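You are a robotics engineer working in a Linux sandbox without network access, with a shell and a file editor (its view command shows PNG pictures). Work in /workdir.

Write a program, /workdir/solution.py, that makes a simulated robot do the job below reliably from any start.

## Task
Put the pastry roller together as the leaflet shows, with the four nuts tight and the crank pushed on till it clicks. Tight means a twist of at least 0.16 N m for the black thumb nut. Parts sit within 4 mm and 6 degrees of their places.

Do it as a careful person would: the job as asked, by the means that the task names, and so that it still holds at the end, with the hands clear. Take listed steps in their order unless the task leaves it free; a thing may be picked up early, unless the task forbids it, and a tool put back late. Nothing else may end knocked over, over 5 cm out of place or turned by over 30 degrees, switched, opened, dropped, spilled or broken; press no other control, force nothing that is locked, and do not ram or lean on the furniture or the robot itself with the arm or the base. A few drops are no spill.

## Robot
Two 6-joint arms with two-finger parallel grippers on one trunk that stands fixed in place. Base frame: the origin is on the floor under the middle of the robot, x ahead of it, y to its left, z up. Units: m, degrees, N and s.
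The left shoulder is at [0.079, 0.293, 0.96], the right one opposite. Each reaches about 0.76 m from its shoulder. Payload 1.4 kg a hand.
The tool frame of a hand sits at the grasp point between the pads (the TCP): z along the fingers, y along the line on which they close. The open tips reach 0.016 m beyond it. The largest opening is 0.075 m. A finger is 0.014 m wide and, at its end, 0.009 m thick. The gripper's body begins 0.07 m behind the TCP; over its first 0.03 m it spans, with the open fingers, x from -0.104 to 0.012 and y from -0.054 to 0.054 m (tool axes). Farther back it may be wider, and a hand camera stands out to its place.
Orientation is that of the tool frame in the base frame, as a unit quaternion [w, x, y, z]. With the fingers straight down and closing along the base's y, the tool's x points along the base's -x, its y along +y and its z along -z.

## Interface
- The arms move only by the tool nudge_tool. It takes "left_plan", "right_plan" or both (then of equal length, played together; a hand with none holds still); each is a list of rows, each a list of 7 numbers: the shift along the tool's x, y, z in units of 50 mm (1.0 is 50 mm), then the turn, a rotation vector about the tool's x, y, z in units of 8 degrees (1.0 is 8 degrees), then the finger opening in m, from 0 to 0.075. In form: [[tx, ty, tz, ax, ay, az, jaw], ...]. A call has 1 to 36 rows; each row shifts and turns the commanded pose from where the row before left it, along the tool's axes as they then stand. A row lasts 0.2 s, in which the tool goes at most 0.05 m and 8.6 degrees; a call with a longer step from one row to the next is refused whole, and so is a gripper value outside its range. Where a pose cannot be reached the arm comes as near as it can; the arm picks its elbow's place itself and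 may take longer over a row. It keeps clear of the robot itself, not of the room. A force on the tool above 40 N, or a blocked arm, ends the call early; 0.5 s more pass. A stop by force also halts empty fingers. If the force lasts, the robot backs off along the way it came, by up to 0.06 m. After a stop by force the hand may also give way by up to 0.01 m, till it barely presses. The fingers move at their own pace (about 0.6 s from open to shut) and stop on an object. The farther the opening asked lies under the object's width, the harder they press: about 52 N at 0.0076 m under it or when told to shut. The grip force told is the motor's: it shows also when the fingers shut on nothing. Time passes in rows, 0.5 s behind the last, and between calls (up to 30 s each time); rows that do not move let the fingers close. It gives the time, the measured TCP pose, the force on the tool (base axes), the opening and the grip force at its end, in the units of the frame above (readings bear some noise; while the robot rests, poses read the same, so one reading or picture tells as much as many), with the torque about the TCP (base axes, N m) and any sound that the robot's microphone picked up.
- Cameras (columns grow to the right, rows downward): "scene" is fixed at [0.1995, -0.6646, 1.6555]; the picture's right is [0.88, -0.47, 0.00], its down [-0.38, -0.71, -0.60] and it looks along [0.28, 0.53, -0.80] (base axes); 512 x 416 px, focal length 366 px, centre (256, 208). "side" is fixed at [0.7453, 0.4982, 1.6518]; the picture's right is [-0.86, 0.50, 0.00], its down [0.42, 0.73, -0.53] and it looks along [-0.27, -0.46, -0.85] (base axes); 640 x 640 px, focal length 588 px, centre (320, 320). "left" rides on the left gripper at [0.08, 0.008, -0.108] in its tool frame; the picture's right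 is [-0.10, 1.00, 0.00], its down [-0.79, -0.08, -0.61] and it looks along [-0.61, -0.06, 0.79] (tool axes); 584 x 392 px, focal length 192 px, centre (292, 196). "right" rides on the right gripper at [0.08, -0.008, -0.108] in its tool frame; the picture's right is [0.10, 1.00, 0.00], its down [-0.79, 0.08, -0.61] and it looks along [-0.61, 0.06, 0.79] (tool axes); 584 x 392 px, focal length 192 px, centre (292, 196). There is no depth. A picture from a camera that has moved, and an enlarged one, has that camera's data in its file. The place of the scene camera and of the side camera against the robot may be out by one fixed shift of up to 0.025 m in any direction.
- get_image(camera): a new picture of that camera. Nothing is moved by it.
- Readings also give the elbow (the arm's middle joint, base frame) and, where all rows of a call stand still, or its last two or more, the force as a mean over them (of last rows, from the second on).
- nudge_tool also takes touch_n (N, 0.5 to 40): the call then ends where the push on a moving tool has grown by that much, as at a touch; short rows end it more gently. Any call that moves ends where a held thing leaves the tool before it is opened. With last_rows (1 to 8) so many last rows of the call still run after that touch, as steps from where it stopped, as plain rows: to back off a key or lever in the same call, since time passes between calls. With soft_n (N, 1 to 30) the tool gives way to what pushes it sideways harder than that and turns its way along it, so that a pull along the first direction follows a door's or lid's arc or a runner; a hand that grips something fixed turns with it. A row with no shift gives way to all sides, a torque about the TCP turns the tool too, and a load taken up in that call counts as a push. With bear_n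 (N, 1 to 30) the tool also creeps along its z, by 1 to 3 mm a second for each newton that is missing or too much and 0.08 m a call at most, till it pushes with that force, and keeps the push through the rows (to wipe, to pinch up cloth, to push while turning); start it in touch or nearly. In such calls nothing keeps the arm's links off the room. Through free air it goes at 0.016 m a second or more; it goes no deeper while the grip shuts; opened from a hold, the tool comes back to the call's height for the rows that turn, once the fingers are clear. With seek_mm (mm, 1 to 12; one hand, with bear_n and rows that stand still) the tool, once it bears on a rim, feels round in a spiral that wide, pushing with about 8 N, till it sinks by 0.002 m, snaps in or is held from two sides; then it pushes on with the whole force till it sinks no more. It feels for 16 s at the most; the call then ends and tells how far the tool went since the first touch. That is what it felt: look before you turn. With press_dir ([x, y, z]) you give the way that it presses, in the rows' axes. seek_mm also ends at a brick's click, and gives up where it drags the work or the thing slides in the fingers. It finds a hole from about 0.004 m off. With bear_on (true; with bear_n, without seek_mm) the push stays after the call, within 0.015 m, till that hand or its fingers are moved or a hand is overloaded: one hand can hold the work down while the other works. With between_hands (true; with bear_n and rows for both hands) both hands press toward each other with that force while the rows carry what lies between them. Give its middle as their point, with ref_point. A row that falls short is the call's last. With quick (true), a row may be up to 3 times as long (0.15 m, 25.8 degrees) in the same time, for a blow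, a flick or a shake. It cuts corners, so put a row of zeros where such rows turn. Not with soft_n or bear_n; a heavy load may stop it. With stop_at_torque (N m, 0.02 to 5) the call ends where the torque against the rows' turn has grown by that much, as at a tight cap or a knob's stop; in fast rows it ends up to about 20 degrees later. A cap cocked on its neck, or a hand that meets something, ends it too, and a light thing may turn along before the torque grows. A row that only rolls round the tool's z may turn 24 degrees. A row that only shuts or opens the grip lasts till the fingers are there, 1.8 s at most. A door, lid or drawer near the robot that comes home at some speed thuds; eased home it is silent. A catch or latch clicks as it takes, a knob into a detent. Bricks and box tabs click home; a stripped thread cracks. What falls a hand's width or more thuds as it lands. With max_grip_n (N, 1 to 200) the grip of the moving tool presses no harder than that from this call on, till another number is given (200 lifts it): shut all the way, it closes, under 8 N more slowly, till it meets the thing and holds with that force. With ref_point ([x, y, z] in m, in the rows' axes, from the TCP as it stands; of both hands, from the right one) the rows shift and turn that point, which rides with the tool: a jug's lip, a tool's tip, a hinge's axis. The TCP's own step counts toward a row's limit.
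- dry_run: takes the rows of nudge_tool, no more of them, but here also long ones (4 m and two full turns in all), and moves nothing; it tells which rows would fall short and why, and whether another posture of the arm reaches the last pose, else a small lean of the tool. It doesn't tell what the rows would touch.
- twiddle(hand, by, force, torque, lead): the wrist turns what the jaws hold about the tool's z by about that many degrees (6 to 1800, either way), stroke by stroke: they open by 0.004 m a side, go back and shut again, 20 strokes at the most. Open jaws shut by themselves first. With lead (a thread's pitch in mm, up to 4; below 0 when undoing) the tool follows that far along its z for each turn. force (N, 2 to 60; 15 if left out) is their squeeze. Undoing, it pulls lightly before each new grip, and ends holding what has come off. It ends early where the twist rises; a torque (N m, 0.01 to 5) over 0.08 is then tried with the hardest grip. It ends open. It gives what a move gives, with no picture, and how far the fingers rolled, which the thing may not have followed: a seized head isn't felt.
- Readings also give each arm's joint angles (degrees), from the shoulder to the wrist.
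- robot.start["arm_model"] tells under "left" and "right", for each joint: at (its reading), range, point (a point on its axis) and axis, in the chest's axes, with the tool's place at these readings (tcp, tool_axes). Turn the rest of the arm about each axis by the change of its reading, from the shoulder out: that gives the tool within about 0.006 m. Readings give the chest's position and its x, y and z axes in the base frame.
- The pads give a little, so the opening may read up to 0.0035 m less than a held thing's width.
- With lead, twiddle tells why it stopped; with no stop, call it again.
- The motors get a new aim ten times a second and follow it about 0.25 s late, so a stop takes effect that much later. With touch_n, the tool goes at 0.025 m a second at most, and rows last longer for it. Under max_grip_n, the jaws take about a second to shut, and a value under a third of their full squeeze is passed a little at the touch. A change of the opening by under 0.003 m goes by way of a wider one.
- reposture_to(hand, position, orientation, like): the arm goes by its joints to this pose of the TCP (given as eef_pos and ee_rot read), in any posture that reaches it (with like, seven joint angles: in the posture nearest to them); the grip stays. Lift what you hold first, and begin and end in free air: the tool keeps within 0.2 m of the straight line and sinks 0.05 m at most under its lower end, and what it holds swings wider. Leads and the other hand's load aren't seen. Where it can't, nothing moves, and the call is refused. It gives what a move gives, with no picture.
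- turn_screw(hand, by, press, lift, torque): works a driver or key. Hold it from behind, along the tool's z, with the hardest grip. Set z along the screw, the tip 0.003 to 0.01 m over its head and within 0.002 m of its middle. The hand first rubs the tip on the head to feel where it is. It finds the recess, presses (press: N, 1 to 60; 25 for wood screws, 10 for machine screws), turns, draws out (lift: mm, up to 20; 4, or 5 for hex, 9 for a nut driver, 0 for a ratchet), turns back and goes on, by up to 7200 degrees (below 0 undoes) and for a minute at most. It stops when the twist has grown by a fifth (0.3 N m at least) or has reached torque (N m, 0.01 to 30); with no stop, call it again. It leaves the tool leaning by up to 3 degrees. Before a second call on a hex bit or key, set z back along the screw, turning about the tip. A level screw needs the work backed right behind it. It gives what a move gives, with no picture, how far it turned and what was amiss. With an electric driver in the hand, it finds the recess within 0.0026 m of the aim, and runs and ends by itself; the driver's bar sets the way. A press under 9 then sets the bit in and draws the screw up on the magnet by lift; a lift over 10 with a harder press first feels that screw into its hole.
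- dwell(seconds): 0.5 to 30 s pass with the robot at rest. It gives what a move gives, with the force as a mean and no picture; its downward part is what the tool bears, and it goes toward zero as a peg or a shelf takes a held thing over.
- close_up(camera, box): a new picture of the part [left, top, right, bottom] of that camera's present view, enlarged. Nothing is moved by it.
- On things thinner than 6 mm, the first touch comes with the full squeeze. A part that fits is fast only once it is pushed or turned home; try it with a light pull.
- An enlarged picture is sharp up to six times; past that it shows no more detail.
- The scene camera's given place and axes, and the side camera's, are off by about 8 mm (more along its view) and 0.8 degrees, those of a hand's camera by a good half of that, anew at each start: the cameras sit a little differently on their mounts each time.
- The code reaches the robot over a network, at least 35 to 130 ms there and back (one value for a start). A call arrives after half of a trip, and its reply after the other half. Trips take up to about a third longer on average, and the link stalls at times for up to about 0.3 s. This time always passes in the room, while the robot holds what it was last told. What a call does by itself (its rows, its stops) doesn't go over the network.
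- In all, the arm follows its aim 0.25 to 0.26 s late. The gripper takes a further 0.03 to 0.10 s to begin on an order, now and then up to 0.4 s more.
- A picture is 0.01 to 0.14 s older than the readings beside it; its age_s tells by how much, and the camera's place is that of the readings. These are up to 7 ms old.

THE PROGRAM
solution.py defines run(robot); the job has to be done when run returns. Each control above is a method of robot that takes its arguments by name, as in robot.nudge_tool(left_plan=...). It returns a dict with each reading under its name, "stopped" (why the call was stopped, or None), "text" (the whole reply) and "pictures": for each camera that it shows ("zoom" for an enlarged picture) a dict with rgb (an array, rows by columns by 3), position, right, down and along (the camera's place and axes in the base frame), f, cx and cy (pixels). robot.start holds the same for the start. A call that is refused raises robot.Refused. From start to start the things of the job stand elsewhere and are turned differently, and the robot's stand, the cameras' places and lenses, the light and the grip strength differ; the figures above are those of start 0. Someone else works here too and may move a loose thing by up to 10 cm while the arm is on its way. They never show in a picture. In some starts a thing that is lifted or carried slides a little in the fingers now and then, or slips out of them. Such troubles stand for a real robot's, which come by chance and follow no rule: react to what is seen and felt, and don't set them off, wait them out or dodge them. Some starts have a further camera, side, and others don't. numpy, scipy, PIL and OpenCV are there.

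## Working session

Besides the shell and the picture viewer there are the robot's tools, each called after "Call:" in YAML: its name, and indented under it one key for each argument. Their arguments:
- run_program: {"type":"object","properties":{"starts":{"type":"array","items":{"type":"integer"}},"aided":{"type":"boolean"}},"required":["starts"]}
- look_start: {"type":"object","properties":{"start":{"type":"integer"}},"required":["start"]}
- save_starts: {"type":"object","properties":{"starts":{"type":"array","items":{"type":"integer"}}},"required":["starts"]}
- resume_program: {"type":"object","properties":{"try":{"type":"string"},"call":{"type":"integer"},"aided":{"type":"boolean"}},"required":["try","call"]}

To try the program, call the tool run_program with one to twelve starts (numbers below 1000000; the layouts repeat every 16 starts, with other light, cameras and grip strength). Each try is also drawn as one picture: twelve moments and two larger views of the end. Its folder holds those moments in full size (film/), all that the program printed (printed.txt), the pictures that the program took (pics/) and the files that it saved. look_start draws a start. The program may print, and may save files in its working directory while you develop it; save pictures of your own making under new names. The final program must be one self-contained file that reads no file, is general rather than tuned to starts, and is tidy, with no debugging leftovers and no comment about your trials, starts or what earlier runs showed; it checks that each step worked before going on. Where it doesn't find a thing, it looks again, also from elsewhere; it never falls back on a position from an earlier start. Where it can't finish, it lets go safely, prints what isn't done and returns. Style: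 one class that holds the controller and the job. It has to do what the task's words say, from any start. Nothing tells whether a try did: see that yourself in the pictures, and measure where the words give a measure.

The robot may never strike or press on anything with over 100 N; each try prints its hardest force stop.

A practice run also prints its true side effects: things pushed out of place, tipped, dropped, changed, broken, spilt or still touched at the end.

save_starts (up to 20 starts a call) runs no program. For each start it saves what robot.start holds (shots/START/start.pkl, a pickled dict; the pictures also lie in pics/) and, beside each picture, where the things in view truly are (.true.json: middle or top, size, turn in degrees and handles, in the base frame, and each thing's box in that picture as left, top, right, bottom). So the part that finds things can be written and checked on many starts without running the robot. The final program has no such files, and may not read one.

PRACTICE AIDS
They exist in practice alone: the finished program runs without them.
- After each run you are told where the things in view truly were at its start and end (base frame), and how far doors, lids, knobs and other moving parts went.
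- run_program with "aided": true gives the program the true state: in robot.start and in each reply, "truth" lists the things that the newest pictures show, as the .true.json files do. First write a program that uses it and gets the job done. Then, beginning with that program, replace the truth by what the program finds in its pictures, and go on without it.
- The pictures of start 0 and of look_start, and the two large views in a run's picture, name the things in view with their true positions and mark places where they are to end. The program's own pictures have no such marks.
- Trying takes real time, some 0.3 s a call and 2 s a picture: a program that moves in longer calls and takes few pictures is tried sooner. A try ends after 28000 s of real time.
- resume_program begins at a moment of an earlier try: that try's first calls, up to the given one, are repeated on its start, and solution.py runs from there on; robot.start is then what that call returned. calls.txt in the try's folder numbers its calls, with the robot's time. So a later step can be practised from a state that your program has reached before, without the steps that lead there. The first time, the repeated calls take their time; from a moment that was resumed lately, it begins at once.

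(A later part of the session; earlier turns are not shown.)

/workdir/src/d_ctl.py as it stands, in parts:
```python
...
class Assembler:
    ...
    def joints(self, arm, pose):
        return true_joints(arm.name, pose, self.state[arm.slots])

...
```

Call:
run_program:
  starts: [106,95]

```text
start 106: the program ran to its end; ended at 217 s after 165 calls; force stops 0; side effects: none; picture: runs/052_start106/film.png
truly, at the start (base frame, m): pastry roller base middle [0.51, -0.082, 0.812], turned -105.0 degrees; riser block middle [0.267, 0.033, 0.76], turned -161.0 degrees; riser block middle [0.39, 0.175, 0.764], turned -90.0 degrees; lower bearing middle [0.515, 0.225, 0.754], turned 68.0 degrees; lower bearing middle [0.376, 0.337, 0.754], turned -104.0 degrees; middle bearing middle [0.433, 0.083, 0.76], turned -76.0 degrees; middle bearing middle [0.496, 0.318, 0.764], turned -176.0 degrees; bearing cap middle [0.502, 0.175, 0.754], turned -90.0 degrees; bearing cap middle [0.576, 0.081, 0.75], turned 77.0 degrees; long drive roller middle [0.286, -0.367, 0.767], turned 180.0 degrees; short top roller middle [0.361, -0.358, 0.767], turned 180.0 degrees; feed table middle [0.582, -0.268, 0.789], turned 14.0 degrees; flour pan middle [0.44, -0.305, 0.757], turned -90.0 degrees; black thumb nut middle [0.237, 0.432, 0.749], turned 2.0 degrees; black thumb nut middle [0.296, 0.331, 0.753], turned -135.0 degrees; black thumb nut middle [0.298, -0.048, 0.749], turned -128.0 degrees
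truly, at the end (base frame, m): pastry roller base middle [0.51, -0.082, 0.812], turned -105.0 degrees; riser block middle [0.267, 0.033, 0.76], turned -161.0 degrees; riser block middle [0.39, 0.175, 0.764], turned -90.0 degrees; lower bearing middle [0.515, 0.225, 0.754], turned 68.0 degrees; lower bearing middle [0.376, 0.337, 0.754], turned -104.0 degrees; middle bearing middle [0.433, 0.083, 0.76], turned -76.0 degrees; middle bearing middle [0.496, 0.318, 0.764], turned -176.0 degrees; bearing cap middle [0.502, 0.175, 0.754], turned -90.0 degrees; bearing cap middle [0.576, 0.081, 0.75], turned 77.0 degrees; long drive roller middle [0.286, -0.367, 0.767], turned 180.0 degrees; short top roller middle [0.361, -0.358, 0.767], turned 180.0 degrees; feed table middle [0.582, -0.268, 0.789], turned 14.0 degrees; flour pan middle [0.44, -0.305, 0.757], turned -90.0 degrees; black thumb nut middle [0.237, 0.432, 0.749], turned 2.0 degrees; black thumb nut middle [0.296, 0.331, 0.753], turned -135.0 degrees; black thumb nut middle [0.298, -0.048, 0.749], turned -128.0 degrees
[ 10.  52.  36.  72. -32. -52.] 90 mean [6.54 8.99 8.64] max [12.93 20.   23.27] best of 3 5.522578088725477 time 22 [0.91 1.08 1.25 1.25 0.73 0.84]
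[ 10.  52.  36.  72. -32. -52.] 0.8 mean [8.03 6.16 4.38] max [24.31 19.96  8.85] best of 3 2.7194354315358753 time 38 [0.53 0.79 0.4  0.5  0.52 0.87]
[ 10.  52.  36.  72. -32. -52.] 0.35 mean [5.81 5.15 6.46] max [10.18 10.31 11.34] best of 3 3.546164906558276 time 61 [0.62 0.61 1.25 1.25 0.91 0.72]
[ 0. 25. 85. 65. 10. 30.] 90 mean [1.41 1.5  1.77] max [2.48 3.03 3.1 ] best of 3 0.9617320120495503 time 21 [0.49 1.1  0.76 0.64 0.47 0.4 ]
[ 0. 25. 85. 65. 10. 30.] 0.8 mean [1.42 1.27 1.32] max [3.12 2.64 2.55] best of 3 0.7206715348059983 time 28 [0.4  1.09 1.14 0.88 0.4  0.74]
[ 0. 25. 85. 65. 10. 30.] 0.35 mean [1.9  1.67 1.44] max [3.34 4.9  2.01] best of 3 0.960372130033002 time 38 [0.77 1.06 1.03 0.67 0.55 0.73]

start 95: the program ran to its end; ended at 223 s after 165 calls; force stops 0; side effects: none; picture: runs/052_start95/film.png
truly, at the start (base frame, m): pastry roller base middle [0.4, -0.237, 0.812], turned 175.0 degrees; riser block middle [0.318, 0.3, 0.76], turned 167.0 degrees; riser block middle [0.485, 0.024, 0.764], turned 110.0 degrees; lower bearing middle [0.517, 0.154, 0.754], turned 70.0 degrees; lower bearing middle [0.699, 0.072, 0.75], turned 177.0 degrees; middle bearing middle [0.64, 0.222, 0.76], turned -147.0 degrees; middle bearing middle [0.537, 0.21, 0.764], turned -90.0 degrees; bearing cap middle [0.607, -0.122, 0.75], turned 3.0 degrees; bearing cap middle [0.563, 0.044, 0.754], turned 2.0 degrees; long drive roller middle [0.343, -0.514, 0.767], turned 179.0 degrees; short top roller middle [0.418, -0.505, 0.767], turned 179.0 degrees; feed table middle [0.547, -0.447, 0.791], turned 128.0 degrees; flour pan middle [0.651, -0.242, 0.753], turned -61.0 degrees; black thumb nut middle [0.395, -0.073, 0.749],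 turned -33.0 degrees; black thumb nut middle [0.33, 0.05, 0.753], turned -93.0 degrees; black thumb nut middle [0.335, 0.136, 0.753], turned -95.0 degrees
truly, at the end (base frame, m): pastry roller base middle [0.4, -0.237, 0.812], turned 175.0 degrees; riser block middle [0.318, 0.3, 0.76], turned 167.0 degrees; riser block middle [0.485, 0.024, 0.764], turned 110.0 degrees; lower bearing middle [0.517, 0.154, 0.754], turned 70.0 degrees; lower bearing middle [0.699, 0.072, 0.75], turned 177.0 degrees; middle bearing middle [0.64, 0.222, 0.76], turned -147.0 degrees; middle bearing middle [0.537, 0.21, 0.764], turned -90.0 degrees; bearing cap middle [0.607, -0.122, 0.75], turned 3.0 degrees; bearing cap middle [0.563, 0.044, 0.754], turned 2.0 degrees; long drive roller middle [0.343, -0.514, 0.767], turned 179.0 degrees; short top roller middle [0.418, -0.505, 0.767], turned 179.0 degrees; feed table middle [0.547, -0.447, 0.791], turned 128.0 degrees; flour pan middle [0.651, -0.242, 0.753], turned -61.0 degrees; black thumb nut middle [0.395, -0.073, 0.749], turned -33.0 degrees; black thumb nut middle [0.33, 0.05, 0.753], turned -93.0 degrees; black thumb nut middle [0.335, 0.136, 0.753], turned -95.0 degrees
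[ 10.  52.  36.  72. -32. -52.] 90 mean [3.37 3.7  4.06] max [ 9.93 13.51 15.61] best of 3 2.291596714067174 time 23 [0.41 1.11 1.25 1.25 0.4  0.66]
[ 10.  52.  36.  72. -32. -52.] 0.8 mean [2.94 3.46 4.46] max [9.49 8.86 8.57] best of 3 2.029237782836272 time 38 [0.71 0.87 0.54 0.42 0.63 0.41]
[ 10.  52.  36.  72. -32. -52.] 0.35 mean [6.98 6.05 6.63] max [17.89 17.54 15.9 ] best of 3 3.87154106910936 time 67 [0.53 0.99 0.85 1.04 0.4  0.46]
[ 0. 25. 85. 65. 10. 30.] 90 mean [1.64 1.19 1.34] max [3.44 2.24 2.55] best of 3 1.0055357124534308 time 22 [0.65 0.76 0.47 0.4  0.4  0.4 ]
[ 0. 25. 85. 65. 10. 30.] 0.8 mean [1.64 1.37 1.14] max [3.14 2.24 3.5 ] best of 3 0.785345968130704 time 28 [0.77 0.98 0.84 0.4  0.49 1.07]
[ 0. 25. 85. 65. 10. 30.] 0.35 mean [1.03 1.19 1.41] max [1.86 2.48 2.46] best of 3 0.8077062261959812 time 37 [0.61 0.82 0.67 0.4  0.41 0.52]
```

```bash
cd /workdir; python3 - <<'E'
import numpy as np
np.set_printoptions(linewidth=200,suppress=True,precision=2)
J=np.loadtxt('runs/052_start106/joints.txt')
for r in J[1:84]:
    a0,q0,a,q=r[5:11],r[11:17],r[17:23],r[23:29]
    print(int(r[0]),int(r[2]),int(r[4]),'aim',a[1:4],'daim',(a-a0)[1:4],'dq',(q-q0)[1:4],'q-aim',(q-a)[1:4],'way',r[30:33].astype(int),'st',r[36:39])
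E
```

```text
2 1 14 aim [52.42 36.17 71.52] daim [ 42.94 -53.4   -3.76] dq [ 41.2 -52.1  -4. ] q-aim [-0.82  1.13 -0.32] way [ 1 -1 -1] st [0.9 0.9 0.9]
3 1 1 aim [52.59 36.17 70.95] daim [ 0.16  0.   -0.57] dq [ 0.3 -0.1 -0.7] q-aim [-0.69  1.03 -0.45] way [ 1 -1 -1] st [0.9 0.9 0.9]
4 1 1 aim [50.8  37.15 71.64] daim [-1.79  0.98  0.69] dq [ 0.1 -0.8  1.2] q-aim [ 1.2  -0.75  0.06] way [-1  1  1] st [0.9 0.9 0.9]
5 1 1 aim [50.56 38.06 70.31] daim [-0.24  0.91 -1.32] dq [-0.8  1.8 -1.2] q-aim [0.64 0.14 0.19] way [-1  1 -1] st [0.97 1.25 0.4 ]
6 1 1 aim [55.63 30.14 74.27] daim [ 5.07 -7.92  3.95] dq [ 2.  -5.8  1.6] q-aim [-2.43  2.26 -2.17] way [ 1 -1  1] st [0.97 1.25 0.4 ]
7 1 1 aim [56.93 29.22 76.37] daim [ 1.3  -0.92  2.1 ] dq [ 2.9 -0.8  1.2] q-aim [-0.83  2.38 -3.07] way [ 1 -1  1] st [1.25 1.25 1.25]
8 1 1 aim [53.01 29.09 77.27] daim [-3.92 -0.12  0.9 ] dq [-2.2 -2.9  0. ] q-aim [ 0.89 -0.39 -3.97] way [-1 -1  1] st [1.25 1.25 1.25]
9 1 2 aim [55.12 33.7  77.95] daim [2.11 4.61 0.68] dq [1.5 3.3 1.6] q-aim [ 0.28 -1.7  -3.05] way [1 1 1] st [1.09 1.25 1.25]
10 1 1 aim [52.41 33.81 76.26] daim [-2.71  0.11 -1.69] dq [-1.8  1.8  0.4] q-aim [ 1.19 -0.01 -0.96] way [-1  1 -1] st [0.71 1.25 1.25]
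11 1 1 aim [53.93 30.92 74.94] daim [ 1.52 -2.89 -1.32] dq [-0.5 -2.3 -1.4] q-aim [-0.83  0.58 -1.04] way [ 1 -1 -1] st [0.6  1.25 1.25]
12 1 2 aim [49.03 40.38 70.99] daim [-4.89  9.46 -3.95] dq [-3.2  8.4 -2.1] q-aim [ 0.87 -0.48  0.81] way [-1  1 -1] st [0.85 0.93 1.25]
13 1 1 aim [48.89 40.55 69.14] daim [-0.15  0.17 -1.85] dq [-0.6  0.4 -2.5] q-aim [ 0.41 -0.25  0.16] way [-1  1 -1] st [0.89 1.02 1.25]
14 1 1 aim [50.95 39.34 70.57] daim [ 2.06 -1.21  1.43] dq [ 1.  -0.7  1.2] q-aim [-0.65  0.27 -0.07] way [ 1 -1  1] st [0.89 1.02 1.25]
15 1 1 aim [51.61 38.15 69.99] daim [ 0.66 -1.19 -0.58] dq [ 1.1 -2.2  0.1] q-aim [-0.21 -0.75  0.61] way [ 1 -1 -1] st [0.74 0.78 0.81]
16 1 1 aim [49.82 39.91 69.81] daim [-1.79  1.76 -0.18] dq [-0.3  1.6 -0.3] q-aim [ 1.28 -0.91  0.49] way [-1  1 -1] st [0.74 0.78 0.96]
17 1 1 aim [49.68 38.87 70.52] daim [-0.14 -1.04  0.71] dq [-1.1  0.1  0.1] q-aim [ 0.32  0.23 -0.12] way [-1 -1  1] st [0.78 0.47 0.96]
18 1 1 aim [52.54 36.99 71.68] daim [ 2.86 -1.87  1.17] dq [ 1.6 -1.3  0.7] q-aim [-0.94  0.81 -0.58] way [ 1 -1  1] st [0.78 0.83 0.97]
19 1 1 aim [51.04 36.42 72.15] daim [-1.5  -0.57  0.47] dq [ 0.1 -1.1  0.7] q-aim [ 0.66  0.28 -0.35] way [-1 -1  1] st [0.74 0.83 0.97]
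20 1 1 aim [50.79 37.75 71.31] daim [-0.25  1.33 -0.84] dq [-0.9  1.3 -0.6] q-aim [ 0.01  0.25 -0.11] way [-1  1 -1] st [0.81 0.83 0.97]
21 1 1 aim [50.68 37.16 72.14] daim [-0.11 -0.59  0.83] dq [ 0.1 -2.2  1.5] q-aim [ 0.22 -1.36  0.56] way [-1 -1  1] st [0.81 0.43 0.68]
22 1 1 aim [50.46 39.57 70.81] daim [-0.21  2.41 -1.33] dq [ 0.2  4.2 -2.2] q-aim [ 0.64  0.43 -0.31] way [-1  1 -1] st [0.81 0.4  0.4 ]
23 1 1 aim [50.05 37.01 72.17] daim [-0.41 -2.56  1.36] dq [-1.1 -2.7  1.4] q-aim [-0.05  0.29 -0.27] way [-1 -1  1] st [0.81 0.4  0.4 ]
24 1 1 aim [53.06 35.41 73.  ] daim [ 3.01 -1.59  0.83] dq [ 1.7 -0.6  0.2] q-aim [-1.36  1.29 -0.9 ] way [ 1 -1  1] st [0.81 0.4  0.4 ]
25 1 1 aim [51.51 34.42 73.63] daim [-1.55 -0.99  0.63] dq [-0.2 -2.7  1.5] q-aim [-0.01 -0.42 -0.03] way [-1 -1  1] st [0.76 0.4  0.4 ]
26 1 1 aim [51.51 36.51 72.52] daim [-0.    2.09 -1.12] dq [ 0.5  2.2 -0.7] q-aim [ 0.49 -0.31  0.38] way [-1  1 -1] st [0.75 0.4  0.4 ]
27 1 1 aim [56.   30.   74.68] daim [ 4.48 -6.51  2.16] dq [ 1.9 -4.5 -0.2] q-aim [-2.1   1.7  -1.98] way [ 1 -1  1] st [0.75 0.4  0.54]
28 1 1 aim [57.2  28.38 76.7 ] daim [ 1.21 -1.62  2.03] dq [ 2.8 -4.1 -1.4] q-aim [-0.5  -0.78 -5.4 ] way [ 1 -1  1] st [1.08 1.25 1.25]
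29 1 2 aim [55.59 30.86 80.13] daim [-1.61  2.48  3.43] dq [0.4 1.7 2.6] q-aim [ 1.51 -1.56 -6.23] way [ 1 -1  1] st [1.08 1.25 1.25]
30 1 2 aim [48.19 38.47 78.46] daim [-7.4   7.61 -1.67] dq [-7.7  8.3  3.6] q-aim [ 1.21 -0.87 -0.96] way [-1  1 -1] st [0.9 0.9 0.9]
31 1 2 aim [50.88 36.53 73.75] daim [ 2.69 -1.94 -4.71] dq [ 1.2 -1.4 -3.5] q-aim [-0.28 -0.33  0.25] way [ 1 -1 -1] st [0.4  0.4  1.25]
32 1 1 aim [51.65 36.38 72.55] daim [ 0.77 -0.15 -1.21] dq [ 0.9 -0.1 -1.3] q-aim [-0.15 -0.28  0.16] way [ 1 -1 -1] st [0.61 0.48 1.25]
33 1 1 aim [52.26 35.74 72.52] daim [ 0.62 -0.63 -0.02] dq [ 0.   0.2 -0.3] q-aim [-0.76  0.56 -0.12] way [ 1 -1 -1] st [0.61 0.48 1.25]
34 1 1 aim [52.88 34.91 73.58] daim [ 0.62 -0.83  1.05] dq [ 0.3 -0.4  0.6] q-aim [-1.08  0.99 -0.58] way [ 1 -1  1] st [0.61 0.48 1.25]
35 1 1 aim [53.2  34.48 72.64] daim [ 0.32 -0.43 -0.94] dq [ 1.3 -2.  -0.1] q-aim [-0.1  -0.58  0.26] way [ 1 -1 -1] st [0.61 0.48 0.99]
36 1 1 aim [54.72 30.67 75.71] daim [ 1.52 -3.81  3.07] dq [ 1.  -2.6  0.5] q-aim [-0.62  0.63 -2.31] way [ 1 -1  1] st [0.61 0.48 1.17]
37 1 1 aim [55.23 29.46 77.56] daim [ 0.52 -1.21  1.85] dq [ 0.3 -2.8 -0.9] q-aim [-0.83 -0.96 -5.06] way [ 1 -1  1] st [0.61 0.48 1.25]
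38 1 2 aim [55.45 31.06 80.31] daim [0.22 1.59 2.75] dq [0.6 2.8 1.9] q-aim [-0.45  0.24 -5.91] way [ 1 -1  1] st [0.61 0.48 1.25]
39 1 1 aim [48.95 40.69 74.96] daim [-6.49  9.63 -5.35] dq [-5.5  9.5  0.4] q-aim [ 0.55  0.11 -0.16] way [-1  1 -1] st [0.61 0.48 1.25]
40 1 2 aim [50.12 39.98 69.99] daim [ 1.16 -0.71 -4.97] dq [ 0.6 -1.8 -4.2] q-aim [-0.02 -0.98  0.61] way [ 1 -1 -1] st [0.58 0.4  1.25]
41 1 1 aim [48.84 41.83 69.22] daim [-1.28  1.86 -0.77] dq [ 0.   2.  -0.8] q-aim [ 1.26 -0.83  0.58] way [-1  1 -1] st [0.45 0.4  1.25]
42 1 1 aim [50.05 38.82 71.41] daim [ 1.22 -3.01  2.18] dq [-0.6 -1.4  0.8] q-aim [-0.55  0.78 -0.81] way [ 1 -1  1] st [0.58 0.4  1.25]
43 1 1 aim [50.83 37.59 72.02] daim [ 0.78 -1.23  0.61] dq [ 0.2 -0.6  0.3] q-aim [-1.13  1.41 -1.11] way [ 1 -1  1] st [0.79 1.04 1.25]
44 1 1 aim [51.4  36.96 72.32] daim [ 0.58 -0.63  0.31] dq [ 0.6 -0.9  0.5] q-aim [-1.1   1.14 -0.92] way [ 1 -1  1] st [0.79 1.04 1.25]
45 1 1 aim [54.13 32.13 74.8 ] daim [ 2.73 -4.83  2.48] dq [ 3.3 -5.5  2.9] q-aim [-0.53  0.47 -0.5 ] way [ 1 -1  1] st [0.79 1.04 1.25]
46 1 1 aim [52.1  33.8  73.61] daim [-2.03  1.67 -1.19] dq [-0.3  1.  -0.7] q-aim [ 1.2  -0.2  -0.01] way [-1  1 -1] st [0.79 1.04 1.25]
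47 1 1 aim [51.83 32.64 74.53] daim [-0.28 -1.16  0.92] dq [-0.9 -0.6  0.5] q-aim [ 0.57  0.36 -0.43] way [-1 -1  1] st [0.87 0.87 1.02]
48 1 1 aim [53.49 34.85 72.91] daim [ 1.66  2.21 -1.62] dq [ 0.9  2.1 -1.3] q-aim [-0.19  0.25 -0.11] way [ 1  1 -1] st [0.87 0.73 0.85]
49 1 1 aim [51.49 33.85 73.53] daim [-2.   -0.99  0.63] dq [-1.4 -1.2  0.7] q-aim [ 0.41  0.05 -0.03] way [-1 -1  1] st [0.64 0.42 0.68]
50 1 1 aim [52.95 34.85 72.79] daim [ 1.46  0.99 -0.74] dq [ 0.7  1.4 -1.1] q-aim [-0.35  0.45 -0.39] way [ 1  1 -1] st [0.48 0.4  0.4 ]
51 1 1 aim [50.08 37.81 71.32] daim [-2.87  2.96 -1.47] dq [-1.   1.6 -0.7] q-aim [ 1.52 -0.91  0.38] way [-1  1 -1] st [0.45 0.4  0.4 ]
52 1 1 aim [49.04 39.17 70.54] daim [-1.04  1.36 -0.77] dq [-1.8  2.3 -1.2] q-aim [ 0.76  0.03 -0.04] way [-1  1 -1] st [0.74 0.4  0.4 ]
53 1 1 aim [51.14 37.84 71.22] daim [ 2.09 -1.32  0.67] dq [ 0.6 -1.1  0.3] q-aim [-0.74  0.26 -0.42] way [ 1 -1  1] st [0.74 0.4  0.4 ]
54 1 1 aim [54.92 30.92 75.31] daim [ 3.79 -6.92  4.09] dq [ 3.  -5.2  2.8] q-aim [-1.52  1.98 -1.71] way [ 1 -1  1] st [0.78 0.4  0.5 ]
55 1 1 aim [55.7  29.2  76.59] daim [ 0.78 -1.72  1.29] dq [ 0.9 -1.8 -0.1] q-aim [-1.4   1.9  -3.09] way [ 1 -1  1] st [0.78 0.4  0.5 ]
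56 1 1 aim [54.13 29.66 77.98] daim [-1.57  0.46  1.39] dq [-0.1  0.2  0.6] q-aim [ 0.07  1.64 -3.88] way [-1  1  1] st [0.78 0.4  0.5 ]
57 1 1 aim [50.65 35.9  75.33] daim [-3.48  6.24 -2.65] dq [-3.3  5.9  0.6] q-aim [ 0.25  1.3  -0.63] way [-1  1 -1] st [0.9 0.9 0.9]
58 1 1 aim [50.45 36.23 72.64] daim [-0.2   0.34 -2.69] dq [-0.3 -0.9 -2.3] q-aim [ 0.15  0.06 -0.24] way [-1  1 -1] st [0.9  0.9  1.25]
59 1 1 aim [52.18 37.47 72.24] daim [ 1.73  1.24 -0.39] dq [ 1.   1.6 -0.8] q-aim [-0.58  0.43 -0.64] way [ 1  1 -1] st [0.9  0.9  1.25]
60 1 1 aim [54.92 30.42 75.17] daim [ 2.74 -7.05  2.92] dq [ 2.1 -6.1  2.3] q-aim [-1.22  1.38 -1.27] way [ 1 -1  1] st [0.65 0.9  1.25]
61 1 1 aim [55.56 30.33 74.31] daim [ 0.64 -0.09 -0.85] dq [ 1.6 -0.3 -0.3] q-aim [-0.26  1.17 -0.72] way [ 1 -1 -1] st [0.65 0.95 1.13]
62 1 1 aim [53.38 31.45 75.09] daim [-2.18  1.12  0.77] dq [-1.2  0.6  0.7] q-aim [ 0.72  0.65 -0.79] way [-1  1  1] st [0.65 0.95 1.01]
63 1 1 aim [50.09 37.19 72.1 ] daim [-3.29  5.74 -2.98] dq [-3.7  6.3 -3.1] q-aim [ 0.31  1.21 -0.9 ] way [-1  1 -1] st [0.59 0.74 0.56]
64 1 1 aim [51.56 35.91 72.82] daim [ 1.47 -1.28  0.71] dq [-0.1  0.4 -0.4] q-aim [-1.27  2.89 -2.02] way [ 1 -1  1] st [0.59 0.74 0.4 ]
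65 1 1 aim [52.07 34.95 73.68] daim [ 0.51 -0.96  0.87] dq [ 0.1 -0.9  0.6] q-aim [-1.67  2.95 -2.28] way [ 1 -1  1] st [0.73 1.25 1.1 ]
66 1 1 aim [54.74 31.6  74.47] daim [ 2.67 -3.35  0.79] dq [ 2.4 -2.9  0.7] q-aim [-1.94  3.4  -2.37] way [ 1 -1  1] st [0.73 1.25 1.1 ]
67 1 1 aim [55.01 31.16 74.56] daim [ 0.27 -0.45  0.09] dq [ 0.7 -1.3  0.4] q-aim [-1.51  2.54 -2.06] way [ 1 -1  1] st [0.73 1.25 1.1 ]
68 1 1 aim [53.23 33.2  73.56] daim [-1.78  2.05 -0.99] dq [-0.2  1.  -0.3] q-aim [ 0.07  1.5  -1.36] way [-1  1 -1] st [0.73 1.25 1.1 ]
69 1 1 aim [50.93 35.66 73.08] daim [-2.3   2.46 -0.48] dq [-2.1  3.  -0.6] q-aim [ 0.27  2.04 -1.48] way [-1  1 -1] st [0.79 1.17 1.11]
70 1 1 aim [50.73 34.   73.89] daim [-0.21 -1.66  0.81] dq [-1.  -1.2  0.2] q-aim [-0.53  2.5  -2.09] way [-1 -1  1] st [0.79 1.17 1.11]
71 1 1 aim [52.95 35.46 73.17] daim [ 2.23  1.45 -0.73] dq [ 1.3  1.6 -0.7] q-aim [-1.45  2.64 -2.07] way [ 1  1 -1] st [0.79 0.82 1.04]
72 1 1 aim [56.11 28.01 77.  ] daim [ 3.15 -7.44  3.83] dq [ 3.1 -6.5  2.9] q-aim [-1.51  3.59 -3.  ] way [ 1 -1  1] st [0.65 0.4  0.54]
73 1 1 aim [56.16 27.46 77.6 ] daim [ 0.05 -0.56  0.6 ] dq [0.  1.  0.3] q-aim [-1.55  5.14 -3.3 ] way [ 1 -1  1] st [0.65 0.69 1.03]
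74 1 1 aim [56.2  25.9  77.89] daim [ 0.05 -1.56  0.3 ] dq [ 0.1 -2.4 -0.7] q-aim [-1.5  4.3 -4.3] way [ 1 -1  1] st [0.65 0.69 1.03]
75 1 1 aim [54.85 27.34 78.86] daim [-1.35  1.44  0.97] dq [-1.8  2.3  1. ] q-aim [-1.95  5.16 -4.26] way [-1  1  1] st [0.65 0.69 1.03]
76 1 1 aim [57.24 25.43 78.86] daim [ 2.39 -1.91  0.  ] dq [ 1.2 -1.6 -0.5] q-aim [-3.14  5.47 -4.76] way [ 1 -1  1] st [0.4  0.4  1.03]
77 1 1 aim [57.7  25.88 79.33] daim [0.46 0.46 0.47] dq [ 2.1 -0.7 -0.4] q-aim [-1.5   4.32 -5.62] way [1 1 1] st [0.52 0.4  1.03]
78 1 2 aim [50.73 34.06 76.25] daim [-6.98  8.17 -3.07] dq [-5.7  6.8  0.8] q-aim [-0.23  2.94 -1.75] way [-1  1 -1] st [0.52 0.8  1.03]
79 1 1 aim [50.41 35.43 73.02] daim [-0.31  1.38 -3.24] dq [-0.6  1.2 -3. ] q-aim [-0.51  2.77 -1.52] way [-1  1 -1] st [0.61 0.8  1.25]
80 1 1 aim [51.8  35.61 72.78] daim [ 1.39  0.18 -0.23] dq [ 0.3  1.  -1.1] q-aim [-1.6   3.59 -2.38] way [ 1  1 -1] st [0.61 0.8  1.25]
81 1 1 aim [56.14 26.54 77.51] daim [ 4.34 -9.07  4.73] dq [ 3.  -7.2  3.5] q-aim [-2.94  5.46 -3.61] way [ 1 -1  1] st [0.61 0.8  1.25]
82 1 1 aim [57.47 25.45 77.97] daim [ 1.33 -1.1   0.46] dq [0.7 0.  0. ] q-aim [-3.57  6.55 -4.07] way [ 1 -1  1] st [0.61 1.25 1.25]
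83 1 1 aim [58.09 25.   78.43] daim [ 0.63 -0.45  0.46] dq [ 1.3 -0.9  0.1] q-aim [-2.89  6.1  -4.43] way [ 1 -1  1] st [0.61 1.25 1.25]
84 1 19 aim [26.9  80.1  68.65] daim [-31.19  55.1   -9.78] dq [-27.7  50.   -6.2] q-aim [ 0.6   1.   -0.85] way [-1  1 -1] st [0.61 1.25 1.25]
```

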